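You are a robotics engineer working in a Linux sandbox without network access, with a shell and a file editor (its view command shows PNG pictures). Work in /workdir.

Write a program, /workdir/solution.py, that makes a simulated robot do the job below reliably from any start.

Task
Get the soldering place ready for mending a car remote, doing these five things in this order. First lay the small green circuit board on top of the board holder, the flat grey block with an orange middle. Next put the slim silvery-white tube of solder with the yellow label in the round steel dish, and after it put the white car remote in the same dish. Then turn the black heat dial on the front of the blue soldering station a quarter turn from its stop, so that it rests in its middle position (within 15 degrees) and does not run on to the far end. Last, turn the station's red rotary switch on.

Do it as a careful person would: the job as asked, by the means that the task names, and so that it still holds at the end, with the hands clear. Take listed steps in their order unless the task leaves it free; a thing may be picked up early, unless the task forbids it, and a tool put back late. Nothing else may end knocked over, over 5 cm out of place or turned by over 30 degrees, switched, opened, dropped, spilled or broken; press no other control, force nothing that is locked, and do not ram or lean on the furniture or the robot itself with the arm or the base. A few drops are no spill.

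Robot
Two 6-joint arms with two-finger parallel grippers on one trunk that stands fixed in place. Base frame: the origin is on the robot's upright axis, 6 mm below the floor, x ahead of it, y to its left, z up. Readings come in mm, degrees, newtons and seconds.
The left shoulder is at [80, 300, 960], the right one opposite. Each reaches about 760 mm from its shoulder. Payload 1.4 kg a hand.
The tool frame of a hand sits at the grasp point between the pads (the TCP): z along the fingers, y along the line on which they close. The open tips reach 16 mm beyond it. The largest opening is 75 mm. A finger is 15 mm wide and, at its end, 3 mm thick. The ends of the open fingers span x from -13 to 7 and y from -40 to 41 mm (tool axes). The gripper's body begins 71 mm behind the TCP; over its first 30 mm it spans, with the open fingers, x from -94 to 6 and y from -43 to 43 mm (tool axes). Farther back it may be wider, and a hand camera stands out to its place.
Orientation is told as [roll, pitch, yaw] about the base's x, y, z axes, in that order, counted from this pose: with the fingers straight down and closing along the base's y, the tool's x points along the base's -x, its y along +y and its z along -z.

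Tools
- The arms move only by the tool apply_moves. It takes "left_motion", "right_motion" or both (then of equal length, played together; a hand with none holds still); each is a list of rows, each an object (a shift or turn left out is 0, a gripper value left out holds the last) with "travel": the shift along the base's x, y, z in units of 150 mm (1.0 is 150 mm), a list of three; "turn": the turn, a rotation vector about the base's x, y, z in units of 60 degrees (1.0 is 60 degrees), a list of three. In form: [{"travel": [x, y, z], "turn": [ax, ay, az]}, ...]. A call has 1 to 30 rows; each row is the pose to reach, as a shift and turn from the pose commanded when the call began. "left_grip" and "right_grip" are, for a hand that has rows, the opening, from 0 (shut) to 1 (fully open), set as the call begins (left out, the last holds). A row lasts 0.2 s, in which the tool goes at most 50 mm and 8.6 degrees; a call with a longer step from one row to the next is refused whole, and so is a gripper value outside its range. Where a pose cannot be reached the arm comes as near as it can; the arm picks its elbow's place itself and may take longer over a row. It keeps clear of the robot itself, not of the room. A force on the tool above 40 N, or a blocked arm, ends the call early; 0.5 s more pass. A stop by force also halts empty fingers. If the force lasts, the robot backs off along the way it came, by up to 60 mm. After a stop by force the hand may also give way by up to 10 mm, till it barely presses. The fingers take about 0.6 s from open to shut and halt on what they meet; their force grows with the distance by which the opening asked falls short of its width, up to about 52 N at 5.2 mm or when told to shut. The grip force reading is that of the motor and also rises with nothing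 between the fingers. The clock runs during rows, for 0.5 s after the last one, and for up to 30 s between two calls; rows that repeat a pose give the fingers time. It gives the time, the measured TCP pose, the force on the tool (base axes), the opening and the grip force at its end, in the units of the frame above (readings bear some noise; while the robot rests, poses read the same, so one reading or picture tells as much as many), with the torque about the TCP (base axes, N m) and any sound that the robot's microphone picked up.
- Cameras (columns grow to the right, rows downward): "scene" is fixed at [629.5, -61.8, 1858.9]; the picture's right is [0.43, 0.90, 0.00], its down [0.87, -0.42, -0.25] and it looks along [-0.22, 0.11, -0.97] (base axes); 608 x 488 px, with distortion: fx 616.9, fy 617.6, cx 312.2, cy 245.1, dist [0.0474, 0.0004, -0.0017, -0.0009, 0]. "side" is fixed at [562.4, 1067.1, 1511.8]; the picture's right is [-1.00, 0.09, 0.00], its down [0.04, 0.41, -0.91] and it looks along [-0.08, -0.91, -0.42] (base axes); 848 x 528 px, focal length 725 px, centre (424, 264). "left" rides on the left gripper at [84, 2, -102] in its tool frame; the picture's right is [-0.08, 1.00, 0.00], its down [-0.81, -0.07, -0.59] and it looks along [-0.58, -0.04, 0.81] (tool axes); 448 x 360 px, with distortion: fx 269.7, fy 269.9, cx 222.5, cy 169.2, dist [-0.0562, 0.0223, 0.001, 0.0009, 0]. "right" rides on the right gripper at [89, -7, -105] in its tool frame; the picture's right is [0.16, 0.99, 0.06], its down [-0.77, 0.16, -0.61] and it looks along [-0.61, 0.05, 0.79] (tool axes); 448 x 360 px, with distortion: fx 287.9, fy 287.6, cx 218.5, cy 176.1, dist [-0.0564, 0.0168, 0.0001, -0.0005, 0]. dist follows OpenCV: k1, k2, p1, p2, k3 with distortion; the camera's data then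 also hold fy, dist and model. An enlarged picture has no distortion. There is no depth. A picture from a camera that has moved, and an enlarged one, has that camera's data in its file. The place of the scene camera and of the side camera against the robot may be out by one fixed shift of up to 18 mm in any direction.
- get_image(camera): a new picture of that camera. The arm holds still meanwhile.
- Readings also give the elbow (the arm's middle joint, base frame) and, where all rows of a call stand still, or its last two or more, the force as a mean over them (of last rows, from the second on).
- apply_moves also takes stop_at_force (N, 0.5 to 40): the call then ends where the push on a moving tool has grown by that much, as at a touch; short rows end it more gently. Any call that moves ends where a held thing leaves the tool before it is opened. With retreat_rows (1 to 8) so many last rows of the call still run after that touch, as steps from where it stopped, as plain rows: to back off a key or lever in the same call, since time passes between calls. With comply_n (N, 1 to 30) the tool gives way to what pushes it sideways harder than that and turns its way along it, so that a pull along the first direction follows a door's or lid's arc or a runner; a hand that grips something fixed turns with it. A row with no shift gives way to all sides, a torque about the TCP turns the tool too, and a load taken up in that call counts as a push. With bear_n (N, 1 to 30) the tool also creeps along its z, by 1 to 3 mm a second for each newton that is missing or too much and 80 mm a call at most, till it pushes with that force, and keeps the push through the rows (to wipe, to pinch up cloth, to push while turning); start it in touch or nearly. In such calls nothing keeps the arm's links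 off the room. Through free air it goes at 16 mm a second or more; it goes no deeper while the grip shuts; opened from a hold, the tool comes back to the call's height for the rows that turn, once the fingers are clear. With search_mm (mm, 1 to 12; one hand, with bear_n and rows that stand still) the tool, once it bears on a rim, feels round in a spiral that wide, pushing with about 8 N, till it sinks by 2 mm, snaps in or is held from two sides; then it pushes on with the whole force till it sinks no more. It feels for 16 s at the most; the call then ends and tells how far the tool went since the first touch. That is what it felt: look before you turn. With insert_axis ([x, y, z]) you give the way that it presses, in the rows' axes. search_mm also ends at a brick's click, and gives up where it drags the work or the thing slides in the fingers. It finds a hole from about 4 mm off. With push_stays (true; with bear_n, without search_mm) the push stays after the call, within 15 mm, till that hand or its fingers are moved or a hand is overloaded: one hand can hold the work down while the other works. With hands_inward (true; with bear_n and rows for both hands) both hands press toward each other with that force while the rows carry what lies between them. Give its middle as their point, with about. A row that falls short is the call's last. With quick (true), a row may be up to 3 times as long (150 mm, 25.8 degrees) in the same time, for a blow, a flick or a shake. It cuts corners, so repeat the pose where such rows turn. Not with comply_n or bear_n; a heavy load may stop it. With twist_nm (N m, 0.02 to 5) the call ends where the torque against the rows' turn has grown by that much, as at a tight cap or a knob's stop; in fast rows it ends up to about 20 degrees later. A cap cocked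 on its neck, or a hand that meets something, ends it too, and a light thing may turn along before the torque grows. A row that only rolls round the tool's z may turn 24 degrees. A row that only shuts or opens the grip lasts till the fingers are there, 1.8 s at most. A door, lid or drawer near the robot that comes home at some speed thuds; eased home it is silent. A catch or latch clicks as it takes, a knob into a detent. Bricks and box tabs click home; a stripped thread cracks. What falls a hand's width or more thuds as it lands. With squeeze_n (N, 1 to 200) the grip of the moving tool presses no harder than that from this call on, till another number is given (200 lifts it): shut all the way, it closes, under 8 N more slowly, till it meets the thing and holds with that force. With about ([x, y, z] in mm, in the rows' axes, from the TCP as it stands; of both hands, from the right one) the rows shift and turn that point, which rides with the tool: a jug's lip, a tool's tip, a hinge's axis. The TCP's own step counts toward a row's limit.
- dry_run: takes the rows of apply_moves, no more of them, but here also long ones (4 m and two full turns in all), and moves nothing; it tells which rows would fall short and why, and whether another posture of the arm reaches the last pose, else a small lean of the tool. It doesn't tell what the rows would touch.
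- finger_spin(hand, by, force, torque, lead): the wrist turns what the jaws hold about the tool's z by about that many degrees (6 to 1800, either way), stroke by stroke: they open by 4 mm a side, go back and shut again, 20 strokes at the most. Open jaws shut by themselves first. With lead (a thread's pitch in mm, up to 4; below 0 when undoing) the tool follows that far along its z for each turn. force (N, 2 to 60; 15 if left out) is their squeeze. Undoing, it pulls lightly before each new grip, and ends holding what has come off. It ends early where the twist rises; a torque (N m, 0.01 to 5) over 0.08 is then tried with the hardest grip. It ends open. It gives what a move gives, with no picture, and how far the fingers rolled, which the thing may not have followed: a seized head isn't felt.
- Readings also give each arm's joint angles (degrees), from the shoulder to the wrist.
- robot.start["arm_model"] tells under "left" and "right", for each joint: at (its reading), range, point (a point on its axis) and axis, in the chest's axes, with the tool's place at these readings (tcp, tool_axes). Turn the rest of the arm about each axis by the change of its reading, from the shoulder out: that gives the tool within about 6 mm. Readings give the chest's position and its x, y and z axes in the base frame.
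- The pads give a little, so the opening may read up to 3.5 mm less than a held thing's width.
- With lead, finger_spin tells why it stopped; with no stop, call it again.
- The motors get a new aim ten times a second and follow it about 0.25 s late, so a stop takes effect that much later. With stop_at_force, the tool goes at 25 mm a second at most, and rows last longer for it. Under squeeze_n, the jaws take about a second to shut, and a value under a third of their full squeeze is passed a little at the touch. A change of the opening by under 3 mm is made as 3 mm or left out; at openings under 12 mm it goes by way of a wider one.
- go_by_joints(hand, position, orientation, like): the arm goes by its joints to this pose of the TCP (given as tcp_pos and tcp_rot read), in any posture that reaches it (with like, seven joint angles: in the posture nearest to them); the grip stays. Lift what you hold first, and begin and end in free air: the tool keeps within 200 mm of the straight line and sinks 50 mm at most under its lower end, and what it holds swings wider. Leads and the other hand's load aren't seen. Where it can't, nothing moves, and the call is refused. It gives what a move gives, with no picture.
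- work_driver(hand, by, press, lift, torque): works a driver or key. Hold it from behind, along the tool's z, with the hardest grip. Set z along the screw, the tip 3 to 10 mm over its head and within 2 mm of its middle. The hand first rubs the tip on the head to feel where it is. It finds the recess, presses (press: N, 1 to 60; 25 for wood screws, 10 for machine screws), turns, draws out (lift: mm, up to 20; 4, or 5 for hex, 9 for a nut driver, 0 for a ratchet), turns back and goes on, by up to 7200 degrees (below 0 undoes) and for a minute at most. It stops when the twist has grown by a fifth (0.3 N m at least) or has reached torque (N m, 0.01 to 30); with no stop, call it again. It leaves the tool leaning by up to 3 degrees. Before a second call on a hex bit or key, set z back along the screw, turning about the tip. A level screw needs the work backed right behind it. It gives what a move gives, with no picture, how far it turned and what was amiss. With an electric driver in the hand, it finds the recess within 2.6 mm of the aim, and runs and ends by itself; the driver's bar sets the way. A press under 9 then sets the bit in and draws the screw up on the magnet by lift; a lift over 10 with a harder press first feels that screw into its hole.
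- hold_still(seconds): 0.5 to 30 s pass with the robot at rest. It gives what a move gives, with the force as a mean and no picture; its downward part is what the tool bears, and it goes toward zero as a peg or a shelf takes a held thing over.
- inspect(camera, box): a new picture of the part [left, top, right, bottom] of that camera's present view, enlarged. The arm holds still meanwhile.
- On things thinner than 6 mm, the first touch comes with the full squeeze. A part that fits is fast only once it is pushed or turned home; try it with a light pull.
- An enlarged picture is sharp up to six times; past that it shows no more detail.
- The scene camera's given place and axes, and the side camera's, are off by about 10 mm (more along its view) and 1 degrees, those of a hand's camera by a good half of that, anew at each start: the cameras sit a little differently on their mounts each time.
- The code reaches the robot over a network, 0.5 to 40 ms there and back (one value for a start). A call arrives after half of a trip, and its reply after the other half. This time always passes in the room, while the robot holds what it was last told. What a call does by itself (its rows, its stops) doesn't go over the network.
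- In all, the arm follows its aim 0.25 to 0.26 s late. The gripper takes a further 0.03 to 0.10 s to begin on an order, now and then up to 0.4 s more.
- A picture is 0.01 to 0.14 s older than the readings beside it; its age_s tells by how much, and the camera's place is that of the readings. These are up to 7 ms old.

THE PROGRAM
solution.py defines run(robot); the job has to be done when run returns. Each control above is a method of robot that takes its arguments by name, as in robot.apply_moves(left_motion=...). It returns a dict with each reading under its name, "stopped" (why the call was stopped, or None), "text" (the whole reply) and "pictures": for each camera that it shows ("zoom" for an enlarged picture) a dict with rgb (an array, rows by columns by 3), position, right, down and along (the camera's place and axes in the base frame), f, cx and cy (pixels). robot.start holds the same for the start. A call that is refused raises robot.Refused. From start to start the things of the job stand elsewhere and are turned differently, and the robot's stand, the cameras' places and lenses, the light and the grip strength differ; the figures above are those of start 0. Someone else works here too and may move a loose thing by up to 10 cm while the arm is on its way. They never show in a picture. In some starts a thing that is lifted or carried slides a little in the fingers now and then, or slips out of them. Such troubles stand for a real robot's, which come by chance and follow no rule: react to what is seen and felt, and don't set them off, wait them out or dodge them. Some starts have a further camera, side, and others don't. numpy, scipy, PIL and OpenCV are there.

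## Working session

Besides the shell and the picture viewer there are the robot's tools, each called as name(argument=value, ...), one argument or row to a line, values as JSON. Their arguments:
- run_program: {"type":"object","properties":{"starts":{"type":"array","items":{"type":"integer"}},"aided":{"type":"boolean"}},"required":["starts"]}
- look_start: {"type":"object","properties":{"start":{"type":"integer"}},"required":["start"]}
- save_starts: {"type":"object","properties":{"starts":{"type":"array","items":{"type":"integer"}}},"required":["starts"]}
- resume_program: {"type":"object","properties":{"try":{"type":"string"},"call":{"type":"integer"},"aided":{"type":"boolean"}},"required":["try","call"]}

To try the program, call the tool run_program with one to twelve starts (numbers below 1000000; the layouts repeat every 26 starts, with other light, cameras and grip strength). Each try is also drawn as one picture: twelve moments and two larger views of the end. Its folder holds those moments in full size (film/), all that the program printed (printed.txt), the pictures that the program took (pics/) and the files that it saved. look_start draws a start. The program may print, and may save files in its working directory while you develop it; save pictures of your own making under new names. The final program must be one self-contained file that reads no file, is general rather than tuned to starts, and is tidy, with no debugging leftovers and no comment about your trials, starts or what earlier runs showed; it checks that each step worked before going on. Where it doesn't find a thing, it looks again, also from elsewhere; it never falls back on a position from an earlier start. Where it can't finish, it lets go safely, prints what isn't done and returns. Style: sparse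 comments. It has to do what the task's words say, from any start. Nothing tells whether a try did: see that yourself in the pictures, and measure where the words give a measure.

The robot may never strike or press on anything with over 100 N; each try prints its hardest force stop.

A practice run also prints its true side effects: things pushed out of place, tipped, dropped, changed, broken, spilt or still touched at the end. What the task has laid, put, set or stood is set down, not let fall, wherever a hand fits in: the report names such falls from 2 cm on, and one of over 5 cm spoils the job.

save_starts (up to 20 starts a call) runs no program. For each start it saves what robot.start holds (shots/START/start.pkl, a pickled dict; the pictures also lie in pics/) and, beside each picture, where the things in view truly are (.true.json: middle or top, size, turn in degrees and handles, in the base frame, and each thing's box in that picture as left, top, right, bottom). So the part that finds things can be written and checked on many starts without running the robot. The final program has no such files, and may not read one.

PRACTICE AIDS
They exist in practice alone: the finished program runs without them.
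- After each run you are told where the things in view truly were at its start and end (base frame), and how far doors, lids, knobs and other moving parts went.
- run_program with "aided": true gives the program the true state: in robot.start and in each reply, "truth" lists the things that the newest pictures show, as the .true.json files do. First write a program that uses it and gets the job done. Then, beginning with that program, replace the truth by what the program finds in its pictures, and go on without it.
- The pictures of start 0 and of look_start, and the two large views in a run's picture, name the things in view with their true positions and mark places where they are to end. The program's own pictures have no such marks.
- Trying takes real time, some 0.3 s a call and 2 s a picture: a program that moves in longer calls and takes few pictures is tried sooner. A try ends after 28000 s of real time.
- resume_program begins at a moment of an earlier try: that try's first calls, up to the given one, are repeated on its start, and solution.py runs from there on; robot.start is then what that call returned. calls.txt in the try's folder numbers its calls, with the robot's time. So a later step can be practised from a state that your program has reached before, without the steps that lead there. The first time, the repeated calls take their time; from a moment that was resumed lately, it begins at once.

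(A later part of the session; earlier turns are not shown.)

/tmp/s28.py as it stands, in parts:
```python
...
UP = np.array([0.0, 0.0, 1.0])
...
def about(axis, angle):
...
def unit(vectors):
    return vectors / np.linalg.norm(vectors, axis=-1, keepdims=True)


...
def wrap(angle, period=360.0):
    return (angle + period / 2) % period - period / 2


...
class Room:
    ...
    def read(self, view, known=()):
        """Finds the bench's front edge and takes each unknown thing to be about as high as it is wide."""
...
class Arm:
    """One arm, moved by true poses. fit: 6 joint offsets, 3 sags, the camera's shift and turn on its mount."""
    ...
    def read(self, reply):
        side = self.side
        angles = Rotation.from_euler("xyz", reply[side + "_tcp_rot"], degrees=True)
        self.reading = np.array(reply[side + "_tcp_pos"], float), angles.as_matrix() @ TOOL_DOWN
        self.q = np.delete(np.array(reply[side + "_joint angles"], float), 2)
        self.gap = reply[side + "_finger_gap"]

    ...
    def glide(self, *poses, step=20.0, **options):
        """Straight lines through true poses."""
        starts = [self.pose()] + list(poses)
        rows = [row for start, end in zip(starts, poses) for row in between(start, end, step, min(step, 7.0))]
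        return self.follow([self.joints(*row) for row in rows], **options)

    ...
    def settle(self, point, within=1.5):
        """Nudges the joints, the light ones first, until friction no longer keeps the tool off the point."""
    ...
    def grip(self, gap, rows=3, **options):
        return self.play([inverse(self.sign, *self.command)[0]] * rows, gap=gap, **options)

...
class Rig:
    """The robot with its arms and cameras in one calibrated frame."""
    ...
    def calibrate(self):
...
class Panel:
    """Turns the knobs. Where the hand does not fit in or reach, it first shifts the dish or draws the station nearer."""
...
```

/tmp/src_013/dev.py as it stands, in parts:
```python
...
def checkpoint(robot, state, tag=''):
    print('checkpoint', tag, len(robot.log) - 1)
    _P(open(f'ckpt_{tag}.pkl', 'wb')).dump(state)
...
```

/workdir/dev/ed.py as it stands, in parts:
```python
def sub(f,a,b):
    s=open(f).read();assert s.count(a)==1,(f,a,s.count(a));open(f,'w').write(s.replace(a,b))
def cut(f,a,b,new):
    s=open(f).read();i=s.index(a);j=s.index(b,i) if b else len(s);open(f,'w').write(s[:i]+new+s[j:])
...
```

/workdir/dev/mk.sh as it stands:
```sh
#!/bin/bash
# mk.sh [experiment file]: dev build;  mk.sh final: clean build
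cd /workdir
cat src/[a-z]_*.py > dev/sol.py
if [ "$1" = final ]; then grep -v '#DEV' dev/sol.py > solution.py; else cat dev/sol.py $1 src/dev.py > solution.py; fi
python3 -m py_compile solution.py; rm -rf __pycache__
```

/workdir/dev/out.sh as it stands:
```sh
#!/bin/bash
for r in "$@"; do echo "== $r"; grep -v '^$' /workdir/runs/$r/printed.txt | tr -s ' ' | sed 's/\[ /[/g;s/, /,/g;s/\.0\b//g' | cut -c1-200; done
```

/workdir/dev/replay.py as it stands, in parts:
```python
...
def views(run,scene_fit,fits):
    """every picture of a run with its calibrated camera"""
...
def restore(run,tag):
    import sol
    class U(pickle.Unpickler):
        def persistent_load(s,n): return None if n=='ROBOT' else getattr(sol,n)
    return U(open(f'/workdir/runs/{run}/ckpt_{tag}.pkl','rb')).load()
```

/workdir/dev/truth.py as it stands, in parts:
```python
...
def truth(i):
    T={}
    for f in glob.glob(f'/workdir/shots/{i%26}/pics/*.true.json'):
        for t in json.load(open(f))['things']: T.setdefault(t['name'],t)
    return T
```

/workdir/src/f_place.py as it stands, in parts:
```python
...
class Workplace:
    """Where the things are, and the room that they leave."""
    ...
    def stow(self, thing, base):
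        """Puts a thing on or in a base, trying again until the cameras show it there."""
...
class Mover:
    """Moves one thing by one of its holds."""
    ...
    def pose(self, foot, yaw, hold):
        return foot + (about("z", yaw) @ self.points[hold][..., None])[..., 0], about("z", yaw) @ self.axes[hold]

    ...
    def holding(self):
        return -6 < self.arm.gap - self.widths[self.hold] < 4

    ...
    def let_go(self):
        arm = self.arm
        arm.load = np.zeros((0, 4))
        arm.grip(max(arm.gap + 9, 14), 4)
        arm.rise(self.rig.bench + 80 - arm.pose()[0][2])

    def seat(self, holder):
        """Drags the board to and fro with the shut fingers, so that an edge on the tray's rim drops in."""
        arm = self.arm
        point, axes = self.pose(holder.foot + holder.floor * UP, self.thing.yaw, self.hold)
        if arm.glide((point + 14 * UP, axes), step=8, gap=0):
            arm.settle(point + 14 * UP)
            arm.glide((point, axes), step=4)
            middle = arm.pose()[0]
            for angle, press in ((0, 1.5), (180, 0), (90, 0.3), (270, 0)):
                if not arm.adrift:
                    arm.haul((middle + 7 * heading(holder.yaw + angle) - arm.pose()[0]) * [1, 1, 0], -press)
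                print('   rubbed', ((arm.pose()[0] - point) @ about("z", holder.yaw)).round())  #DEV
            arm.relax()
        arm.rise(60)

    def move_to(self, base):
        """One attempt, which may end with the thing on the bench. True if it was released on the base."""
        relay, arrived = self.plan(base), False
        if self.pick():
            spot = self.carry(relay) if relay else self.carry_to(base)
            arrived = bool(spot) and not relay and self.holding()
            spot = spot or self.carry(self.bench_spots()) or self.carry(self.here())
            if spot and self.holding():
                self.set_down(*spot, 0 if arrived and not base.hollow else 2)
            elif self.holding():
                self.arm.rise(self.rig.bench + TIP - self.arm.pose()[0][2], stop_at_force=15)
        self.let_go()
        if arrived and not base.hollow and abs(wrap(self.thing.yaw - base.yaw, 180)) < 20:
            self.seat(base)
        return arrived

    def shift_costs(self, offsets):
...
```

```bash
cd /workdir && cat > /tmp/ed1.py <<'EOF'
exec(open('dev/ed.py').read())
cut(F,'    def seat(self, holder):','    def move_to(self, base):','''    def seat(self, holder):
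        """Closes the fingers on the tray's rim near each end of the board; an end that they catch is drawn in."""
        arm, width = self.arm, self.widths[self.hold]
        middle, axes = self.pose(holder.foot + holder.high * UP, self.thing.yaw, self.hold)
        outward, free_ends = unit(np.cross(axes[:, 1], UP)), 0
        for _ in range(6):
            end = middle + 0.365 * (self.thing.size.sum() - width) * outward
            if self.holding():
                arm.grip(width + 8)
            if not (arm.rise(7) and arm.glide((end + 8 * UP, axes), step=8, gap=width + 8)):
                return
            arm.settle(end + 8 * UP)
            if not (arm.glide((end - 2 * UP, axes), step=4) and arm.grip(width - 8, 6, squeeze_n=15)):
                return
            print('   seat', arm.gap, ((arm.pose()[0] - end) @ np.c_[outward, axes[:, 1], UP]).round(1))  #DEV
            free_ends = 0 if self.holding() else free_ends + 1
            if free_ends == 2:
                break
            if self.holding():
                arm.glide((arm.pose()[0] + 1.5 * UP - 5 * outward, axes), step=2)
                print('   drawn', arm.gap, ((arm.pose()[0] - end) @ np.c_[outward, axes[:, 1], UP]).round(1))  #DEV
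            else:
                outward = -outward
        if not self.holding():
            arm.rise(10)

''')
sub(F,'''        self.let_go()
        if arrived and not base.hollow and abs(wrap(self.thing.yaw - base.yaw, 180)) < 20:
            self.seat(base)
''','''        if arrived and not base.hollow and abs(wrap(self.thing.yaw - base.yaw, 180)) < 20:
            self.seat(base)
        self.let_go()
''')
EOF
cat dev/ed.py; python3 /tmp/ed1.py; sed -n '/def let_go/,/def shift_costs/p' src/f_place.py
cat > dev/e14.py <<'EOF'
def experiment(robot):
    rig=Rig(robot);pl=Workplace(rig);P=Panel(pl);rig.calibrate();checkpoint(robot,P,'0')
    rng=np.random.default_rng(int(abs(robot.start['left_tcp_pos'][0]*1000+robot.start['right_tcp_pos'][2]*10)))
    old,oldseat=Mover.set_down,Mover.seat
    def T():
        b,h=robot.truth['remote circuit board'],robot.truth['board holder']
        return (np.subtract(b['centre'],h['centre'])@about('z',pl.holder.yaw)).round(1),b['tilt'],h['centre']
    def set_down(s,foot,yaw,sink):
        ax=s.arm.pose()[1];y=unit(ax[:,1]*[1,1,0]);x=np.cross(y,UP);d=rng.choice([-3,3]),rng.choice([-2.5,0,0,2.5])
        print('offset',d,'width',s.widths[s.hold],'lean',np.degrees(np.arcsin(-ax[2,0])).round())
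        old(s,foot+d[0]*x+d[1]*y,yaw,sink)
    def seat(s,h):
        rise=Arm.rise
        def r(a,*x,**k):
            o=rise(a,*x,**k);robot.get_image(camera=a.side);print('  T',*T());return o
        Arm.rise=r;oldseat(s,h);Arm.rise=rise
    Mover.set_down,Mover.seat=set_down,seat
    pl.stow(pl.board,pl.holder);print('END',*T())
EOF
dev/mk.sh dev/e14.py
```

```text
def sub(f,a,b):
    s=open(f).read();assert s.count(a)==1,(f,a,s.count(a));open(f,'w').write(s.replace(a,b))
def cut(f,a,b,new):
    s=open(f).read();i=s.index(a);j=s.index(b,i) if b else len(s);open(f,'w').write(s[:i]+new+s[j:])
A,B,C,D,E,F,G,H=['/workdir/src/'+n+'.py' for n in 'a_core b_room c_arm d_rig e_vision f_place g_knobs h_run'.split()]
    def let_go(self):
        arm = self.arm
        arm.load = np.zeros((0, 4))
        arm.grip(max(arm.gap + 9, 14), 4)
        arm.rise(self.rig.bench + 80 - arm.pose()[0][2])

    def seat(self, holder):
        """Closes the fingers on the tray's rim near each end of the board; an end that they catch is drawn in."""
        arm, width = self.arm, self.widths[self.hold]
        middle, axes = self.pose(holder.foot + holder.high * UP, self.thing.yaw, self.hold)
        outward, free_ends = unit(np.cross(axes[:, 1], UP)), 0
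        for _ in range(6):
            end = middle + 0.365 * (self.thing.size.sum() - width) * outward
            if self.holding():
                arm.grip(width + 8)
            if not (arm.rise(7) and arm.glide((end + 8 * UP, axes), step=8, gap=width + 8)):
                return
            arm.settle(end + 8 * UP)
            if not (arm.glide((end - 2 * UP, axes), step=4) and arm.grip(width - 8, 6, squeeze_n=15)):
                return
            print('   seat', arm.gap, ((arm.pose()[0] - end) @ np.c_[outward, axes[:, 1], UP]).round(1))  #DEV
            free_ends = 0 if self.holding() else free_ends + 1
            if free_ends == 2:
                break
            if self.holding():
                arm.glide((arm.pose()[0] + 1.5 * UP - 5 * outward, axes), step=2)
                print('   drawn', arm.gap, ((arm.pose()[0] - end) @ np.c_[outward, axes[:, 1], UP]).round(1))  #DEV
            else:
                outward = -outward
        if not self.holding():
            arm.rise(10)

    def move_to(self, base):
        """One attempt, which may end with the thing on the bench. True if it was released on the base."""
        relay, arrived = self.plan(base), False
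        if self.pick():
            spot = self.carry(relay) if relay else self.carry_to(base)
            arrived = bool(spot) and not relay and self.holding()
            spot = spot or self.carry(self.bench_spots()) or self.carry(self.here())
            if spot and self.holding():
                self.set_down(*spot, 0 if arrived and not base.hollow else 2)
            elif self.holding():
                self.arm.rise(self.rig.bench + TIP - self.arm.pose()[0][2], stop_at_force=15)
        if arrived and not base.hollow and abs(wrap(self.thing.yaw - base.yaw, 180)) < 20:
            self.seat(base)
        self.let_go()
        return arrived

    def shift_costs(self, offsets):
```

```bash
cd /workdir && python3 - <<'EOF'
exec(open('dev/ed.py').read())
sub(F,'arm.glide((end - 2 * UP, axes), step=4)','arm.glide((end - self.thing.press * UP, axes), step=4)')
EOF
dev/mk.sh dev/e14.py
```

```text
(no output)
```

run_program(
  starts=[104,114,134,135,111,142],
  aided=true,
)

```text
start 104: the program ran to its end; ended at 142 s after 90 calls; force stops 0; side effects: none; picture: runs/034_start104/film.png
truly, at the start (base frame, mm): remote circuit board middle [496.0, -139.0, 907.0], turned 94.0 degrees; board holder middle [462.0, -231.0, 917.0], turned -39.0 degrees; solder dispenser middle [492.0, -69.0, 914.0], turned -175.0 degrees; steel parts dish middle [526.0, 208.0, 927.0], turned -172.0 degrees; car remote middle [455.0, 69.0, 913.0], turned 43.0 degrees; soldering heat dial middle [741.0, 95.0, 936.0], turned to 0.0 degrees (shut 0.0, open 180.0); soldering station switch middle [741.0, 37.0, 936.0], turned to 0.0 degrees (shut 0.0, open 90.0); grimy lock cylinder middle [433.0, 392.0, 922.0], turned 4.0 degrees; service bench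 pliers drawer middle [564.0, -325.0, 795.0], slid to 0.0 (shut 0.0, open 320.0); service bench drivers drawer middle [567.0, 420.0, 795.0], slid to 0.0 (shut 0.0, open 320.0); grimy lock cylinder middle [603.0, 353.0, 922.0], turned 16.0 degrees; soldering iron lead middle [629.0, 85.0, 913.0]; iron rest middle [690.0, -173.0, 935.0], turned -90.0 degrees; soldering iron middle [690.0, -188.0, 955.0], turned -90.0 degrees
truly, at the end (base frame, mm): remote circuit board middle [461.0, -230.0, 927.0], turned -38.0 degrees; board holder middle [462.0, -231.0, 917.0], turned -39.0 degrees; solder dispenser middle [492.0, -69.0, 914.0], turned -175.0 degrees; steel parts dish middle [526.0, 208.0, 927.0], turned -172.0 degrees; car remote middle [455.0, 69.0, 913.0], turned 43.0 degrees; soldering heat dial middle [741.0, 95.0, 936.0], turned to 0.0 degrees (shut 0.0, open 180.0); soldering station switch middle [741.0, 37.0, 936.0], turned to 0.0 degrees (shut 0.0, open 90.0); grimy lock cylinder middle [433.0, 392.0, 922.0], turned 4.0 degrees; grimy lock cylinder middle [603.0, 353.0, 922.0], turned 16.0 degrees; drill press guard middle [592.0, -738.0, 1011.0], turned to 0.0 degrees (shut 0.0, open 110.0)
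truly, parts that move: soldering heat dial turns from 0 (shut) to 180 (open) degrees: 0 at the start, 0 to 0 on the way, 0 at the end; soldering station switch turns from 0 (shut) to 90 (open) degrees: 0 at the start, 0 to 0 on the way, 0 at the end; service bench pliers drawer slides from 0 (shut) to 320 (open) mm: 0 at the start, 0 to 0 on the way, 0 at the end; service bench drivers drawer slides from 0 (shut) to 320 (open) mm: 0 at the start, 0 to 0 on the way, 0 at the end; drill press guard turns from 0 (shut) to 110 (open) degrees: 0 at the start, 0 to 0 on the way, 0 at the end; ultrasonic cleaner lid turns from 0 (shut) to 95 (open) degrees: -0 at the start, -0 to -0 on the way, -0 at the end; ultrasonic start key slides from 0 (shut) to 3 (open) mm: -0 at the start, -0 to -0 on the way, -0 at the end

start 114: the program ran to its end; ended at 148 s after 93 calls; force stops 0; side effects: none; picture: runs/034_start114/film.png
truly, at the start (base frame, mm): remote circuit board middle [477.0, -20.0, 909.0], turned -83.0 degrees; board holder middle [633.0, -208.0, 919.0], turned -83.0 degrees; solder dispenser middle [669.0, 105.0, 916.0], turned -16.0 degrees; steel parts dish middle [658.0, 284.0, 931.0], turned -92.0 degrees; car remote middle [499.0, 102.0, 915.0], turned -37.0 degrees; soldering heat dial middle [798.0, 246.0, 938.0], turned to 0.0 degrees (shut 0.0, open 180.0); soldering station switch middle [802.0, 188.0, 938.0], turned to 0.0 degrees (shut 0.0, open 90.0); service bench pliers drawer middle [652.0, -186.0, 797.0], slid to 0.0 (shut 0.0, open 320.0); grimy lock cylinder middle [544.0, 465.0, 924.0], turned 70.0 degrees; grimy lock cylinder middle [512.0, 535.0, 924.0], turned 54.0 degrees; soldering iron lead middle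 [685.0, 222.0, 915.0]; service bench drivers drawer middle [601.0, 557.0, 797.0], slid to 0.0 (shut 0.0, open 320.0); drill press guard middle [710.0, -596.0, 1013.0], turned to 0.0 degrees (shut 0.0, open 110.0)
truly, at the end (base frame, mm): remote circuit board middle [634.0, -207.0, 929.0], turned -83.0 degrees; board holder middle [634.0, -207.0, 919.0], turned -83.0 degrees; solder dispenser middle [669.0, 105.0, 916.0], turned -16.0 degrees; steel parts dish middle [658.0, 284.0, 931.0], turned -92.0 degrees; car remote middle [499.0, 102.0, 915.0], turned -37.0 degrees; soldering heat dial middle [798.0, 246.0, 938.0], turned to 0.0 degrees (shut 0.0, open 180.0); soldering station switch middle [802.0, 188.0, 938.0], turned to 0.0 degrees (shut 0.0, open 90.0); grimy lock cylinder middle [512.0, 535.0, 924.0], turned 54.0 degrees; grimy lock cylinder middle [544.0, 465.0, 924.0], turned 70.0 degrees
truly, parts that move: soldering heat dial turns from 0 (shut) to 180 (open) degrees: 0 at the start, 0 to 0 on the way, 0 at the end; soldering station switch turns from 0 (shut) to 90 (open) degrees: 0 at the start, 0 to 0 on the way, 0 at the end; service bench pliers drawer slides from 0 (shut) to 320 (open) mm: 0 at the start, 0 to 0 on the way, 0 at the end; service bench drivers drawer slides from 0 (shut) to 320 (open) mm: 0 at the start, 0 to 0 on the way, 0 at the end; drill press guard turns from 0 (shut) to 110 (open) degrees: 0 at the start, 0 to 0 on the way, 0 at the end; drill press chuck turns from 0 (shut) to 360 (open) degrees: 0 at the start, 0 to 0 on the way, 0 at the end; ultrasonic start key slides from 0 (shut) to 3 (open) mm: -0 at the start, -0 to -0 on the way, -0 at the end

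start 134: the program ran to its end; ended at 137 s after 88 calls; force stops 0; side effects: none; picture: runs/034_start134/film.png
truly, at the start (base frame, mm): remote circuit board middle [424.0, -105.0, 906.0], turned 81.0 degrees; board holder middle [492.0, -327.0, 915.0], turned 89.0 degrees; solder dispenser middle [527.0, -136.0, 912.0], turned 2.0 degrees; steel parts dish middle [603.0, 69.0, 927.0], turned -51.0 degrees; car remote middle [415.0, 33.0, 911.0], turned 146.0 degrees; soldering heat dial middle [730.0, 25.0, 934.0], turned to 0.0 degrees (shut 0.0, open 180.0); soldering station switch middle [729.0, -33.0, 934.0], turned to 0.0 degrees (shut 0.0, open 90.0); grimy lock cylinder middle [500.0, 254.0, 920.0], turned -55.0 degrees; grimy lock cylinder middle [556.0, 219.0, 920.0], turned 22.0 degrees; service bench drivers drawer middle [561.0, 353.0, 794.0], slid to 0.0 (shut 0.0, open 320.0); service bench pliers drawer middle [548.0, -392.0, 794.0], slid to 0.0 (shut 0.0, open 320.0); ultrasonic start key middle [543.0, 470.0, 974.0], slid to -0.0 (shut 0.0, open 3.0); iron rest middle [675.0, -242.0, 933.0], turned -91.0 degrees; soldering iron middle [675.0, -257.0, 953.0], turned -91.0 degrees; soldering iron lead middle [619.0, 15.0, 911.0]
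truly, at the end (base frame, mm): remote circuit board middle [490.0, -326.0, 924.0], turned 90.0 degrees; board holder middle [492.0, -327.0, 915.0], turned 89.0 degrees; solder dispenser middle [527.0, -136.0, 912.0], turned 2.0 degrees; steel parts dish middle [603.0, 69.0, 927.0], turned -51.0 degrees; car remote middle [415.0, 33.0, 911.0], turned 146.0 degrees; soldering heat dial middle [730.0, 25.0, 934.0], turned to 0.0 degrees (shut 0.0, open 180.0); soldering station switch middle [729.0, -33.0, 934.0], turned to 0.0 degrees (shut 0.0, open 90.0); ultrasonic start key middle [543.0, 470.0, 974.0], slid to -0.0 (shut 0.0, open 3.0); grimy lock cylinder middle [500.0, 254.0, 920.0], turned -55.0 degrees; service bench pliers drawer middle [548.0, -392.0, 794.0], slid to 0.0 (shut 0.0, open 320.0); service bench drivers drawer middle [561.0, 353.0, 794.0], slid to 0.0 (shut 0.0, open 320.0); ultrasonic cleaner lid middle [663.0, 528.0, 1059.0], turned to -0.0 degrees (shut 0.0, open 95.0); grimy lock cylinder middle [556.0, 219.0, 920.0], turned 22.0 degrees
truly, parts that move: soldering heat dial turns from 0 (shut) to 180 (open) degrees: 0 at the start, 0 to 0 on the way, 0 at the end; soldering station switch turns from 0 (shut) to 90 (open) degrees: 0 at the start, 0 to 0 on the way, 0 at the end; service bench drivers drawer slides from 0 (shut) to 320 (open) mm: 0 at the start, 0 to 0 on the way, 0 at the end; service bench pliers drawer slides from 0 (shut) to 320 (open) mm: 0 at the start, 0 to 0 on the way, 0 at the end; ultrasonic start key slides from 0 (shut) to 3 (open) mm: -0 at the start, -0 to -0 on the way, -0 at the end; ultrasonic cleaner lid turns from 0 (shut) to 95 (open) degrees: -0 at the start, -0 to -0 on the way, -0 at the end

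start 135: the program ran to its end; ended at 143 s after 94 calls; force stops 0; side effects: none; picture: runs/034_start135/film.png
truly, at the start (base frame, mm): remote circuit board middle [379.0, -99.0, 894.0], turned 35.0 degrees; board holder middle [439.0, -383.0, 903.0], turned 47.0 degrees; solder dispenser middle [482.0, -127.0, 900.0], turned -18.0 degrees; steel parts dish middle [424.0, 161.0, 913.0], turned 86.0 degrees; car remote middle [401.0, 28.0, 899.0], turned 64.0 degrees; soldering heat dial middle [697.0, 49.0, 922.0], turned to 0.0 degrees (shut 0.0, open 180.0); soldering station switch middle [691.0, -9.0, 922.0], turned to 0.0 degrees (shut 0.0, open 90.0); grimy lock cylinder middle [479.0, 336.0, 908.0], turned 25.0 degrees; grimy lock cylinder middle [567.0, 323.0, 908.0], turned -13.0 degrees; ultrasonic start key middle [546.0, 508.0, 962.0], slid to -0.0 (shut 0.0, open 3.0); service bench drivers drawer middle [554.0, 389.0, 782.0], slid to 0.0 (shut 0.0, open 320.0); service bench pliers drawer middle [481.0, -352.0, 782.0], slid to 0.0 (shut 0.0, open 320.0); drill press guard middle [469.0, -766.0, 997.0], turned to 0.0 degrees (shut 0.0, open 110.0); soldering iron lead middle [583.0, 52.0, 899.0]; drill press chuck middle [525.0, -766.0, 1115.0], turned to 0.0 degrees (shut 0.0, open 360.0); ultrasonic cleaner lid middle [670.0, 556.0, 1047.0], turned to -0.0 degrees (shut 0.0, open 95.0)
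truly, at the end (base frame, mm): remote circuit board middle [436.0, -384.0, 912.0], turned 47.0 degrees; board holder middle [439.0, -383.0, 903.0], turned 47.0 degrees; solder dispenser middle [482.0, -127.0, 900.0], turned -18.0 degrees; steel parts dish middle [424.0, 161.0, 913.0], turned 86.0 degrees; car remote middle [401.0, 28.0, 899.0], turned 64.0 degrees; soldering heat dial middle [697.0, 49.0, 922.0], turned to 0.0 degrees (shut 0.0, open 180.0); soldering station switch middle [691.0, -9.0, 922.0], turned to 0.0 degrees (shut 0.0, open 90.0); grimy lock cylinder middle [479.0, 336.0, 908.0], turned 25.0 degrees; drill press guard middle [469.0, -766.0, 997.0], turned to 0.0 degrees (shut 0.0, open 110.0); service bench pliers drawer middle [481.0, -352.0, 782.0], slid to 0.0 (shut 0.0, open 320.0); drill press chuck middle [525.0, -766.0, 1115.0], turned to 0.0 degrees (shut 0.0, open 360.0); grimy lock cylinder middle [567.0, 323.0, 908.0], turned -13.0 degrees; service bench drivers drawer middle [554.0, 389.0, 782.0], slid to 0.0 (shut 0.0, open 320.0)
truly, parts that move: soldering heat dial turns from 0 (shut) to 180 (open) degrees: 0 at the start, 0 to 0 on the way, 0 at the end; soldering station switch turns from 0 (shut) to 90 (open) degrees: 0 at the start, 0 to 0 on the way, 0 at the end; ultrasonic start key slides from 0 (shut) to 3 (open) mm: -0 at the start, -0 to -0 on the way, -0 at the end; service bench drivers drawer slides from 0 (shut) to 320 (open) mm: 0 at the start, 0 to 0 on the way, 0 at the end; service bench pliers drawer slides from 0 (shut) to 320 (open) mm: 0 at the start, 0 to 0 on the way, 0 at the end; drill press guard turns from 0 (shut) to 110 (open) degrees: 0 at the start, 0 to 0 on the way, 0 at the end; drill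 press chuck turns from 0 (shut) to 360 (open) degrees: 0 at the start, 0 to 0 on the way, 0 at the end; ultrasonic cleaner lid turns from 0 (shut) to 95 (open) degrees: -0 at the start, -0 to -0 on the way, -0 at the end

start 111: the program ran to its end; ended at 139 s after 90 calls; force stops 0; side effects: none; picture: runs/034_start111/film.png
truly, at the start (base frame, mm): remote circuit board middle [460.0, -250.0, 896.0], turned 179.0 degrees; board holder middle [572.0, -344.0, 905.0], turned -27.0 degrees; solder dispenser middle [554.0, -142.0, 903.0], turned -101.0 degrees; steel parts dish middle [577.0, 147.0, 918.0], turned -126.0 degrees; car remote middle [477.0, -11.0, 901.0], turned 111.0 degrees; soldering heat dial middle [797.0, 44.0, 925.0], turned to 0.0 degrees (shut 0.0, open 180.0); soldering station switch middle [792.0, -14.0, 925.0], turned to 0.0 degrees (shut 0.0, open 90.0); grimy lock cylinder middle [567.0, 330.0, 911.0], turned 6.0 degrees; grimy lock cylinder middle [621.0, 263.0, 911.0], turned 71.0 degrees; service bench drivers drawer middle [655.0, 384.0, 784.0], slid to 0.0 (shut 0.0, open 320.0); service bench pliers drawer middle [581.0, -358.0, 784.0], slid to 0.0 (shut 0.0, open 320.0); ultrasonic start key middle [647.0, 503.0, 965.0], slid to -0.0 (shut 0.0, open 3.0); soldering iron lead middle [682.0, 39.0, 902.0]; iron rest middle [721.0, -218.0, 924.0], turned -96.0 degrees; soldering iron middle [719.0, -233.0, 944.0], turned -96.0 degrees
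truly, at the end (base frame, mm): remote circuit board middle [573.0, -344.0, 915.0], turned 156.0 degrees; board holder middle [572.0, -344.0, 905.0], turned -27.0 degrees; solder dispenser middle [554.0, -142.0, 903.0], turned -101.0 degrees; steel parts dish middle [577.0, 147.0, 918.0], turned -126.0 degrees; car remote middle [477.0, -11.0, 901.0], turned 111.0 degrees; soldering heat dial middle [797.0, 44.0, 925.0], turned to 0.0 degrees (shut 0.0, open 180.0); soldering station switch middle [792.0, -14.0, 925.0], turned to 0.0 degrees (shut 0.0, open 90.0); grimy lock cylinder middle [567.0, 330.0, 911.0], turned 6.0 degrees; ultrasonic start key middle [647.0, 503.0, 965.0], slid to -0.0 (shut 0.0, open 3.0)
truly, parts that move: soldering heat dial turns from 0 (shut) to 180 (open) degrees: 0 at the start, 0 to 0 on the way, 0 at the end; soldering station switch turns from 0 (shut) to 90 (open) degrees: 0 at the start, 0 to 0 on the way, 0 at the end; service bench drivers drawer slides from 0 (shut) to 320 (open) mm: 0 at the start, 0 to 0 on the way, 0 at the end; service bench pliers drawer slides from 0 (shut) to 320 (open) mm: 0 at the start, 0 to 0 on the way, 0 at the end; ultrasonic start key slides from 0 (shut) to 3 (open) mm: -0 at the start, -0 to -0 on the way, -0 at the end; drill press guard turns from 0 (shut) to 110 (open) degrees: 0 at the start, 0 to 0 on the way, 0 at the end; ultrasonic cleaner lid turns from 0 (shut) to 95 (open) degrees: -0 at the start, -0 to -0 on the way, -0 at the end

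start 142: the program ran to its end; ended at 204 s after 135 calls; force stops 0; side effects: none; picture: runs/034_start142/film.png
truly, at the start (base frame, mm): remote circuit board middle [427.0, -289.0, 897.0], turned -165.0 degrees; board holder middle [514.0, -408.0, 907.0], turned 68.0 degrees; solder dispenser middle [575.0, -215.0, 904.0], turned -75.0 degrees; steel parts dish middle [558.0, -30.0, 917.0], turned -100.0 degrees; car remote middle [422.0, 90.0, 902.0], turned 0.0 degrees; soldering heat dial middle [731.0, -8.0, 926.0], turned to 0.0 degrees (shut 0.0, open 180.0); soldering station switch middle [728.0, -66.0, 926.0], turned to 0.0 degrees (shut 0.0, open 90.0); service bench drivers drawer middle [573.0, 325.0, 785.0], slid to 0.0 (shut 0.0, open 320.0); service bench pliers drawer middle [534.0, -419.0, 785.0], slid to 0.0 (shut 0.0, open 320.0); drill press guard middle [542.0, -833.0, 1001.0], turned to 0.0 degrees (shut 0.0, open 110.0); soldering iron lead middle [613.0, -21.0, 903.0]
truly, at the end (base frame, mm): remote circuit board middle [515.0, -410.0, 919.0], turned 68.0 degrees; board holder middle [516.0, -404.0, 907.0], turned 68.0 degrees; solder dispenser middle [575.0, -215.0, 904.0], turned -75.0 degrees; steel parts dish middle [558.0, -30.0, 917.0], turned -100.0 degrees; car remote middle [422.0, 90.0, 902.0], turned 0.0 degrees; soldering heat dial middle [731.0, -8.0, 926.0], turned to 0.0 degrees (shut 0.0, open 180.0); soldering station switch middle [728.0, -66.0, 926.0], turned to 0.0 degrees (shut 0.0, open 90.0); service bench pliers drawer middle [534.0, -419.0, 785.0], slid to 0.0 (shut 0.0, open 320.0)
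truly, parts that move: soldering heat dial turns from 0 (shut) to 180 (open) degrees: 0 at the start, 0 to 0 on the way, 0 at the end; soldering station switch turns from 0 (shut) to 90 (open) degrees: 0 at the start, 0 to 0 on the way, 0 at the end; service bench drivers drawer slides from 0 (shut) to 320 (open) mm: 0 at the start, 0 to 0 on the way, 0 at the end; service bench pliers drawer slides from 0 (shut) to 320 (open) mm: 0 at the start, 0 to 0 on the way, 0 at the end; drill press guard turns from 0 (shut) to 110 (open) degrees: 0 at the start, 0 to 0 on the way, 0 at the end; ultrasonic cleaner lid turns from 0 (shut) to 95 (open) degrees: -0 at the start, -0 to -0 on the way, -0 at the end; drill press chuck turns from 0 (shut) to 360 (open) degrees: 0 at the start, 0 to 0 on the way, 0 at the end; drill press switch turns from 0 (shut) to 90 (open) degrees: 0 at the start, 0 to 0 on the way, 0 at the end
```

```bash
cd /workdir && dev/out.sh 034_start{104,114,134,135,111,142} | grep -vE 'confirm|fit |^scene|checkpoint|^cpu|^left|^right'
```

```text
== 034_start104
 strayed [-0.14 2.06 -3.17 1.11 0.3 0.11]
plan circuit board right cost 19 z [-0.74 0. -0.67] None
 shut 24.9 [-0.4 -0.2 -0.2]
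 carry cost 6
offset (np.int64(-3),np.float64(0)) width 26 lean 48
 set down [0.7 -0.4 -1. ] 24.9
 T [-1.4 0.2 10. ] 0 [462,-231,917]
 seat 18.8 [4.6 2.8 -0.1]
 T [-1.4 0.2 10. ] 0 [462,-231,917]
 seat 18.8 [-2.8 3. 0.1]
 T [-1.4 0.2 10. ] 0 [462,-231,917]
END [-1.4 0.2 10. ] 0 [462,-231,917]
== 034_start114
 strayed [0.29 1.91 -1.95 0.96 0.33 0.43]
 strayed [-0.5 0.41 -1.67 1.1 -0.26 -0.44]
plan circuit board right cost 30 z [0. 0.67 -0.74] None
 shut 42.9 [1.3 2.2 0.4]
 carry cost 15
offset (np.int64(3),np.float64(2.5)) width 44 lean 42
 set down [-0.3 1. -1.3] 42.9
 T [0.1 1. 10. ] 0 [633,-207,919]
 seat 37.2 [3.5 0. 1.1]
 T [0. 0. 10.] 0 [634,-207,919]
 seat 37.2 [-1.4 -1.3 2.3]
 T [0. 0. 10.] 0 [634,-207,919]
END [0. 0. 10.] 0 [634,-207,919]
== 034_start134
 strayed [0.16 1.61 -2.19 1.37 0.19 0.07]
plan circuit board right cost 23 z [-0. -0.21 -0.98] None
 shut 42.9 [-1. 1.6 -0.9]
 carry cost 12
offset (np.int64(-3),np.float64(2.5)) width 44 lean 11
 set down [0.5 -0.2 -0.1] 42.9
 T [-1. -2. 9.] 0 [492,-327,915]
 seat 36.9 [0.4 -0.1 -1.3]
 T [-2.1 -3. 9. ] 0 [492,-327,915]
 seat 36.9 [-0.7 -0.4 -1.2]
 T [-1. -2. 9.] 0 [492,-327,915]
END [-1. -2. 9.] 0 [492,-327,915]
== 034_start135
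 travel lift 16 clear -4
 travel lift 9 clear -35
 travel lift 11 clear -34
 strayed [-0.36 1.37 -1.84 1.09 -0.47 -0.22]
 strayed [-0.57 -0.3 2.15 -1.31 -0.49 -0.45]
plan circuit board right cost 0 z [0. 0. -1.] None
 shut 25 [-0.9 0.9 0.4]
 carry cost 0
offset (np.int64(-3),np.float64(2.5)) width 26 lean -0
 set down [-0.8 -0.3 -1.9] 24.9
 T [-2.6 4.4 11. ] 6 [439,-383,903]
 seat 17.7 [0.5 -0.4 -1.3]
 T [-2.7 2.9 9. ] 0 [439,-383,903]
 seat 19 [-0.4 1.1 -1.8]
 T [-2.8 1.5 9. ] 0 [439,-383,903]
END [-2.8 1.5 9. ] 0 [439,-383,903]
== 034_start111
 strayed [0.27 1.62 -2.61 1.18 0.37 0.47]
 strayed [-0.23 1.13 -1.7 1.07 0.4 0.13]
 strayed [0.05 -0.31 1.59 -0.93 0.22 0.08]
plan circuit board right cost 8 z [0.5 0. -0.87] None
 shut 25 [2.9 0.6 -0.7]
 carry cost 4
offset (np.int64(3),np.float64(-2.5)) width 26 lean 30
 set down [0.4 0.2 -1.4] 25
 T [1.4 -2.7 10. ] 0 [572,-344,905]
 seat 19.6 [-0. 0. -1.]
 T [1.3 -0.4 10. ] 0 [572,-344,905]
 seat 18.7 [-0.1 -1.2 -1.1]
 T [0.9 0.5 10. ] 0 [572,-344,905]
END [0.9 0.5 10. ] 0 [572,-344,905]
== 034_start142
 travel lift 9 clear -53
 travel lift 12 clear -16
 strayed [-0.27 1.45 -1.85 1.15 -0.18 -0.05]
plan circuit board right cost 24 z [0. 0.31 -0.95] None
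plan circuit board right cost 24 z [0. 0.31 -0.95] None
 shut 42.9 [-0.3 0.9 -1. ]
 carry cost 12
offset (np.int64(3),np.float64(0)) width 44 lean 18
 set down [-0.4 -0.3 -1.3] 42.9
 T [-0.8 -3.5 14. ] 0 [514,-408,907]
 settle [-2.6 1.1 -4.6]
 seat 43.4 [-0.7 -1.1 1. ]
 drawn 43.4 [-5.8 -0.9 1.6]
 T [-1.7 1.5 14. ] 0 [514,-408,907]
 seat 43.3 [0.6 -1. 1.2]
 drawn 43.3 [-4.5 -0.3 1.4]
 T [-3.4 6.2 14. ] 0 [514,-407,907]
 seat 37.4 [-0.2 -1.5 0.9]
 T [-3.4 6.2 14. ] 0 [515,-406,907]
 seat 43.3 [-0.6 -1.4 0.3]
 drawn 43.3 [-3.3 -2.1 0.5]
 T [-5.5 3.2 14. ] 0 [515,-405,907]
 seat 43.2 [0.1 -0. -1.7]
 drawn 43.2 [-4.2 -1.1 -1.7]
 T [-6.3 -0.3 12. ] 5 [516,-404,907]
 seat 43.2 [-0.8 -0.2 -0.6]
 drawn 43.2 [-2.2 -0.9 -0.8]
END [-6. -1.2 12. ] 5 [516,-404,907]
```

```bash
cd /workdir/dev && cat > bd2.py <<'EOF'
import sys
from replay import *
ims=[]
for run in sys.argv[1:]:
    import os
    p=restore(run,'0');rig=p.rig;pl=p.place
    _,vs=views(run,rig.scene_fit,[a.fit for a in rig.arms])
    ov=[v for v in vs if v.cam=='scene' and not v.zoom][-1]
    h,b=pl.holder,pl.board;h.laden=True
    import inspect
    rig.tint(ov) if hasattr(rig,'tint') else None
    break
EOF
cat ../src/d_rig.py; sed -n 175,325p ../src/a_core.py
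```

```text
# ---------------------------------------------------------------- calibration

FINGERTIPS = np.array([[4.5, -39.4, 15.0], [4.5, 39.4, 15.0]])
SURVEY_POSES = [(440, 230, 0), (430, 330, -55), (520, 210, 25), (420, 70, 65), (560, 130, -15), (450, 170, -60)]


class Rig:
    """The robot with its arms and cameras in one calibrated frame."""

    SCENE_SPREAD = np.r_[9, 9, 22, [0.8] * 3, 9]
    ARM_SPREAD = np.r_[1.4, 1.2, 1.2, 2.2, 1.6, 1.6, [0.7] * 3, 5, 3.5, 6, [0.4] * 3]

    def __init__(self, robot):
        self.robot = robot
        self.arms = [Arm(robot, side) for side in SIDES]
        self.overview = View(robot.start["pictures"]["scene"])
        self.scene_fit = np.zeros(7)
        self.matches, self.tips = [], {}
        self.tiles, self.map = [], None

    @property
    def bench(self):
        return BENCH_GUESS + self.scene_fit[6]

    def picture(self, camera, box=None):
        if box is None:
            return View(self.robot.get_image(camera=camera)["pictures"][camera])
        return View(self.robot.inspect(camera=camera, box=[int(edge) for edge in box])["pictures"]["zoom"], True)

    def scene_view(self, point=None, radius=0.0):
        scene = self.overview.moved(self.scene_fit)
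        box = np.r_[0, 0, scene.size] if point is None else box_around(scene, point, radius)
        return self.map.balance(self.picture("scene", box).moved(self.scene_fit))

    def scene_tiles(self):
        size = self.overview.size
        corners = [size * start for start in itertools.product([0, 0.45], repeat=2)]
        return [self.picture("scene", np.r_[corner, corner + 0.55 * size]) for corner in corners]

    def mounted(self, arm, view):
        """The view, put where the arm's camera is now."""
        mount, view = arm.mount.moved(arm.fit[9:]), view.moved(np.zeros(6))
        point, axes = arm.pose()
        view.place, view.axes = point + axes @ mount.place, axes @ mount.axes
        return view

    def hand_view(self, arm, point=None, radius=0.0):
        box = None if point is None else box_around(self.mounted(arm, arm.mount), point, radius)
        view = self.mounted(arm, self.picture(arm.side, box))
        view.hidden = finger_mask(view, arm, 2.0 if arm in self.tips else 7.0)
        return self.map.balance(view)

    def placed_view(self, arm):
        """A hand picture that also renews the arm's calibration where the grain can be matched."""
        view = self.hand_view(arm)
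        placed = self.match(arm, view, False)
        if placed is None:
            return view
        self.adjust([arm], False)
        arm.shift = np.zeros(3)
        view, tool = self.mounted(arm, view), arm.pose()[0]
        arm.shift = np.clip(placed.place + placed.axes @ view.axes.T @ (tool - view.place) - tool, -2, 2)
        return self.mounted(arm, view)

    def match(self, arm, view, wide):
        found = self.map.locate(view, wide)
        if found is None: print('   match', arm.side, wide, np.round(getattr(self.map, 'last', 0), 2), found and np.r_[found[0].place - view.place, turn_between(view.axes, found[0].axes)].round(1))  #DEV
        if found is None:
            return None
        placed, points = found
        pixels = placed.project(points)
        tool = placed.axes @ view.axes.T @ (arm.pose()[0] - view.place)
        wobbles = [np.r_[0.7 * axis, 0, 0, 0] for axis in np.eye(3)]
        wobbles += [np.r_[tool - turn(0.22 * axis) @ tool, 0.22 * axis] for axis in np.eye(3)]
        spread = np.array([(placed.moved(wobble).project(points) - pixels).ravel() for wobble in wobbles])
        weight = np.linalg.inv(np.linalg.cholesky(spread.T @ spread + 0.6 ** 2 * np.eye(pixels.size)))
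        in_scene = self.overview.moved(self.scene_fit).project(points)
        self.matches.append((arm, arm.q, arm.reading, pixels, in_scene, weight))
        return placed

    def adjust(self, arms, with_scene):
        """Least squares over all matches for the arms' errors and, if asked, the scene camera and bench height."""
        def split(values):
            return (values[-7:] if with_scene else self.scene_fit), dict(zip(arms, values[:15 * len(arms)].reshape(-1, 15)))

        def errors(values):
            scene_fit, fits = split(values)
            scene = self.overview.moved(scene_fit)
            mounts = {arm: arm.mount.moved(fit[9:]) for arm, fit in fits.items()}
            parts = [scene_fit / self.SCENE_SPREAD] + [fit / self.ARM_SPREAD for fit in fits.values()]
            parts += [(mounts[arm].project(FINGERTIPS) - self.tips[arm]).ravel() / 0.5 for arm in arms if arm in self.tips]
            for arm, q, reading, pixels, in_scene, weight in self.matches:
                if arm in fits:
                    point, axes = true_pose(arm.sign, fits[arm], q, *reading)
                    points = scene.on_level(in_scene, BENCH_GUESS + scene_fit[6])
                    error = weight @ (mounts[arm].project((points - point) @ axes) - pixels).ravel()
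                    parts.append(error / (1 + error @ error / 60) ** 0.25)
            return np.concatenate(parts)

        start = np.concatenate([arm.fit for arm in arms] + [self.scene_fit] * with_scene)
        self.scene_fit, fits = split(least_squares(errors, start, method="lm", ftol=1e-5).x)
        for arm, fit in fits.items():
            arm.fit = fit

    def survey_poses(self, arm):
        for x, y, aside in SURVEY_POSES:
            point = np.array([x, y * arm.sign, self.bench + 120])
            axes = hand_axes(bearing(point - arm_base(arm.sign)) + aside * arm.sign, np.arange(5.0, 60, 2))
            usable = arm.reaches(point, axes, 10, 5)
            if usable.any():
                yield point, axes[usable.argmax()]

    def redraw_map(self):
        self.map = GrainMap([tile.moved(self.scene_fit) for tile in self.tiles], self.bench)

    def calibrate(self):
        room = Room(self.bench)
        for arm in self.arms:
            arm.park(room)
        self.tiles = self.scene_tiles()
        self.redraw_map()
        room.read(self.scene_view())
        for arm in self.arms:
            views, matched = [], 0
            for pose in self.survey_poses(arm):
                arm.travel(room, *pose, gap=FULL_GAP, margin=40)
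                views.append(self.hand_view(arm))
                if (matched >= 2 and self.match(arm, views[-1], False)) or self.match(arm, views[-1], True):
                    matched += 1
                    self.adjust(self.arms, True)
                    self.redraw_map()
            arm.park(room)
            if matched < 2:
                raise Trouble(f"the {arm.side} hand's camera does not recognise the bench")
            for percentile in (80, 100):
                tips = find_fingertips(views, arm.mount, percentile)
                if tips is not None:
                    self.tips.setdefault(arm, tips)
        self.adjust(self.arms, True)
        self.redraw_map()
        print('scene', self.scene_fit.round(1), len(self.tips))  #DEV


def box_around(view, point, radius):
    half = radius * view.lens[0, 0] / np.linalg.norm(point - view.place) / view.size[1]
    half = view.size * np.clip(half, 0.085, 0.49)
    middle = np.clip(view.project(point), half, view.size - half)
    return np.r_[middle - half, middle + half]


def finger_mask(view, arm, margin):
    """The pixels that the fingers, their plate and their load hide in their own camera."""
    point, axes = arm.pose()
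    fingers, body = finger_balls(arm.gap), body_balls(arm.mount)
    levels = np.unique(fingers[:, 2])
    groups = [fingers[np.isin(fingers[:, 2], pair) & (side * fingers[:, 1] > 0)]
              for pair in zip(levels, levels[1:]) for side in (-1, 1)] + [body[body[:, 2] > -80], arm.load]
    ring = heading(np.arange(0.0, 360, 45)) @ view.axes.T
    mask = np.zeros(view.rgb.shape[:2], np.uint8)
    for balls in filter(len, groups):
        rim = point + balls[:, None, :3] @ axes.T + (balls[:, None, 3:] + margin) * ring
        cv2.fillConvexPoly(mask, cv2.convexHull(np.round(view.project(rim.reshape(-1, 3))).astype(np.int32)), 1)
    return mask > 0


def find_fingertips(views, mount, percentile):
    """Pixels of the open fingers' ends, which stay dark in all views while the bench behind them changes."""
    bright = np.percentile([view.rgb[..., 0] / np.percentile(view.rgb[..., 0], 70) for view in views], percentile, axis=0)
    bright = cv2.resize(blur(bright, 0.5), None, fx=4, fy=4, interpolation=cv2.INTER_CUBIC)
    expected = mount.project(FINGERTIPS)
    outward = np.cross(np.r_[expected[1] - expected[0], 0], UP)[:2]
    outward /= np.linalg.norm(outward)
    pixels = (np.dstack(np.meshgrid(*map(np.arange, bright.shape[::-1]))) - 1.5) / 4
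    tips = []
    for guess in expected:
        near = np.linalg.norm(pixels - guess + 15 * outward, axis=2) < 50
        finger = pixels[largest(near & morph(bright < np.percentile(bright[near], [2, 55]).mean(), cv2.MORPH_OPEN, 3))]
        tips.append(finger[finger @ outward > np.max(finger @ outward) - 3].mean(0))
    off = tips - expected
    return np.array(tips) if np.abs(off).max() < 32 and abs((off[0] - off[1]) @ outward) < 5 else None


    def on_level(self, pixels, height):
        rays = self.rays(pixels)
        return self.place + rays * (height - self.place[2]) / rays[..., 2:]

    def plan(self, image, corner, shape, cell):
        """The image laid onto a level plane (rows along x, columns along y), and where it reaches."""
        warp = self.lens @ self.axes.T @ np.c_[[0, cell, 0], [cell, 0, 0], corner - self.place]
        flags = cv2.INTER_LINEAR | cv2.WARP_INVERSE_MAP
        inside = cv2.warpPerspective(np.full(image.shape[:2], 255, np.uint8), warp, shape[::-1], flags=flags) == 255
        ahead = warp[2, 0] * np.arange(shape[1]) + warp[2, 1] * np.arange(shape[0])[:, None] + warp[2, 2] > 0
        return cv2.warpPerspective(image, warp, shape[::-1], flags=flags), inside & ahead


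def blur(image, sigma):
    return cv2.GaussianBlur(image.astype(np.float32), (0, 0), sigma)


def disc(radius):
    size = 2 * max(int(round(radius)), 1) + 1
    return cv2.getStructuringElement(cv2.MORPH_ELLIPSE, (size, size))


def morph(mask, operation, radius):
    return cv2.morphologyEx(mask.astype(np.uint8), operation, disc(radius)) > 0


def largest(mask):
    parts, _ = ndimage.label(mask)
    return parts == np.bincount(parts.ravel(), mask.ravel()).argmax()


def tones(rgb, sigma=1.0):
    """Log brightness, log red over green and log green over blue."""
    logs = np.log(blur(rgb, sigma) + 4)
    return np.dstack([logs.mean(2), logs[..., 0] - logs[..., 1], logs[..., 1] - logs[..., 2]])


def wood_mask(tone, wood):
    off = tone - wood
    return (np.hypot(off[..., 1], off[..., 2]) < 0.14) & (off[..., 0] > -0.8) & (off[..., 0] < 0.45)


def grain(brightness, mask, fine, coarse):
    """Band-passed texture of even contrast within the mask."""
    weight = mask.astype(np.float32)

    def smooth(image, sigma):
        return blur(image * weight, sigma) / np.maximum(blur(weight, sigma), 1e-3)

    band = smooth(brightness, fine) - smooth(brightness, coarse)
    band -= smooth(band, coarse)
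    return weight * band / np.sqrt(smooth(band * band, 2 * coarse) + 0.004 ** 2)


class GrainMap:
    """The bench's wood grain as the scene camera sees it; places a hand camera by matching its picture."""

    CORNER, SHAPE, PATCH = np.array([280.0, -600.0]), (640, 1120), 360

    def __init__(self, views, height):
        self.height = height
        middle = np.zeros(self.SHAPE, bool)
        middle[180:460, 200:950] = True
        self.texture, count = np.zeros(self.SHAPE + (2,), np.float32), np.zeros(self.SHAPE, np.float32)
        plans = [view.plan(tones(view.rgb), np.r_[self.CORNER, height], self.SHAPE, 1.0) for view in views]
        self.wood = np.median(np.concatenate([tone[inside & middle] for tone, inside in plans]), 0)
        for tone, inside in plans:
            mask = morph(morph(inside & wood_mask(tone, self.wood), cv2.MORPH_CLOSE, 1), cv2.MORPH_ERODE, 3)
            self.texture += np.dstack([grain(tone[..., 0], mask, 2.3, 8), grain(tone[..., 0], mask, 1.0, 5)])
            count += mask
        self.texture = np.dstack([self.texture / np.maximum(count, 1)[..., None], count > 0]).astype(np.float32)

    def cut(self, corner, count, cell):
        start = corner[:2] - self.CORNER
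        return cv2.warpAffine(self.texture, np.array([[cell, 0, start[1]], [0, cell, start[0]]]), (count, count),
                              flags=cv2.INTER_LINEAR | cv2.WARP_INVERSE_MAP)

    def wood_in(self, view, tone):
        """The wood's tone in a hand camera's view."""
        pixels = view.pixels()[view.steep()]
        spots = (view.on_level(pixels, self.height)[:, :2] - self.CORNER).T
        samples = tone[view.steep()][ndimage.map_coordinates(self.texture[..., 2], spots, order=0) > 0]
        if len(samples) < 3000:
            return self.wood
        warmth = samples[:, 1] + samples[:, 2]
        return np.median(samples[warmth > np.percentile(warmth, 80) - 0.17], 0)

    def balance(self, view):
        """Gives the view its wood mask, and tones without colour cast and told against the wood nearby."""
        tone = tones(view.rgb)
        wood = self.wood if view.enlarged else self.wood_in(view, tone)
        view.wood = morph(wood_mask(tone, wood), cv2.MORPH_CLOSE, 1)
        mask = morph(view.wood, cv2.MORPH_ERODE, 3)
        tone = tone - wood
        tone[..., 0] -= blur(tone[..., 0] * mask, 25) / (blur(mask, 25) + 0.01)
        view.tone = tone + WOOD_TINT * np.clip((wood[1] + wood[2]) / WOOD_TINT.sum(), 1, 2) ** 0.5
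        return view

    def locate(self, view, wide):
        """The view at its true place and bench points that it matched, or None."""
        mask = morph(view.wood & view.steep() & ~view.hidden, cv2.MORPH_ERODE, 3)
        image = np.dstack([tones(view.rgb, 0.6)[..., 0], mask]).astype(np.float32)
        corner = np.r_[view.place[:2] + 160 * heading(bearing(view.axes[:, 2]))[:2] - self.PATCH / 2, self.height]
        found = [self.align(view, image, corner, guess, 0) for guess in self.guesses(view, image, corner, wide)]
        best = max(found, key=lambda f: f[1] * np.sqrt(len(f[2])))
        change, likeness, points = self.align(view, image, corner, best[0], 1)
        self.last = best[1], likeness, len(points)  #DEV
        if best[1] < 0.55 or likeness < 0.4 or len(points) < 2500:
            return None
        return view.moved(change), points[np.random.default_rng(0).choice(len(points), 24)]

    def guesses(self, view, image, corner, wide):
        count, reach = self.PATCH // 3, 22 if wide else 5
        texture = self.cut(corner - 3 * reach, count + 2 * reach, 3.0)[..., 0].copy()
        angles = np.arange(-7.5, 8, 2.5) if wide else [-1.5, 0, 1.5]
        found = []
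        for change in itertools.product([0.0], [0.0], [-18, -6, 6, 18] if wide else [0], angles, angles, angles):
            change = np.array(change)
            if np.linalg.norm(change[3:]) > 9.5:
                continue
            seen, inside = view.moved(change).plan(image, corner, (count, count), 3.0)
            inside &= seen[..., 1] > 0.99
            score = cv2.matchTemplate(texture, grain(seen[..., 0], inside, 0.8, 8 / 3), cv2.TM_CCORR)
            change[:2] = 3 * (np.array(np.unravel_index(score.argmax(), score.shape)) - reach)
            found.append((score.max() / np.sqrt(inside.sum() + 100), change))
        return [change for _, change in sorted(found, key=lambda f: -f[0])[:8 if wide else 3]]

    def align(self, view, image, corner, change, level):
        cell, fine, coarse = ((3.0, 2.4, 8), (1.5, 1.3, 5))[level]
        count = int(self.PATCH / cell)
        known = self.cut(corner, count, cell)
        prior = np.diag([0.025] * 3 + [0.25] * 3)
        for _ in range(15):
            moved = view.moved(change)
            seen, mask = moved.plan(image, corner, (count, count), cell)
            mask &= (seen[..., 1] > 0.99) & (known[..., 2] > 0.99)
            seen = grain(seen[..., 0], mask, fine / cell, coarse / cell)
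            mask = morph(mask, cv2.MORPH_ERODE, 1)
            points = corner + cell * np.insert(np.argwhere(mask), 2, 0, 1)
            if len(points) * cell ** 2 < 2000:
                return change, 0.0, points
            slope = np.dstack(np.gradient((seen + known[..., level]) / 2, cell))[mask]
            ray = points - moved.place
            slope = np.c_[slope, -np.sum(slope * ray[:, :2], 1) / ray[:, 2]]
            jacobian = np.c_[slope, np.radians(np.cross(ray, slope))]
            error = (seen - known[..., level])[mask]
            weighted = jacobian.T / (1 + error ** 2)
            change = change + 1.4 * np.linalg.solve(weighted @ jacobian + prior, weighted @ error - prior @ change)
        return change, np.corrcoef(seen[mask], known[..., level][mask])[0, 1], points
```

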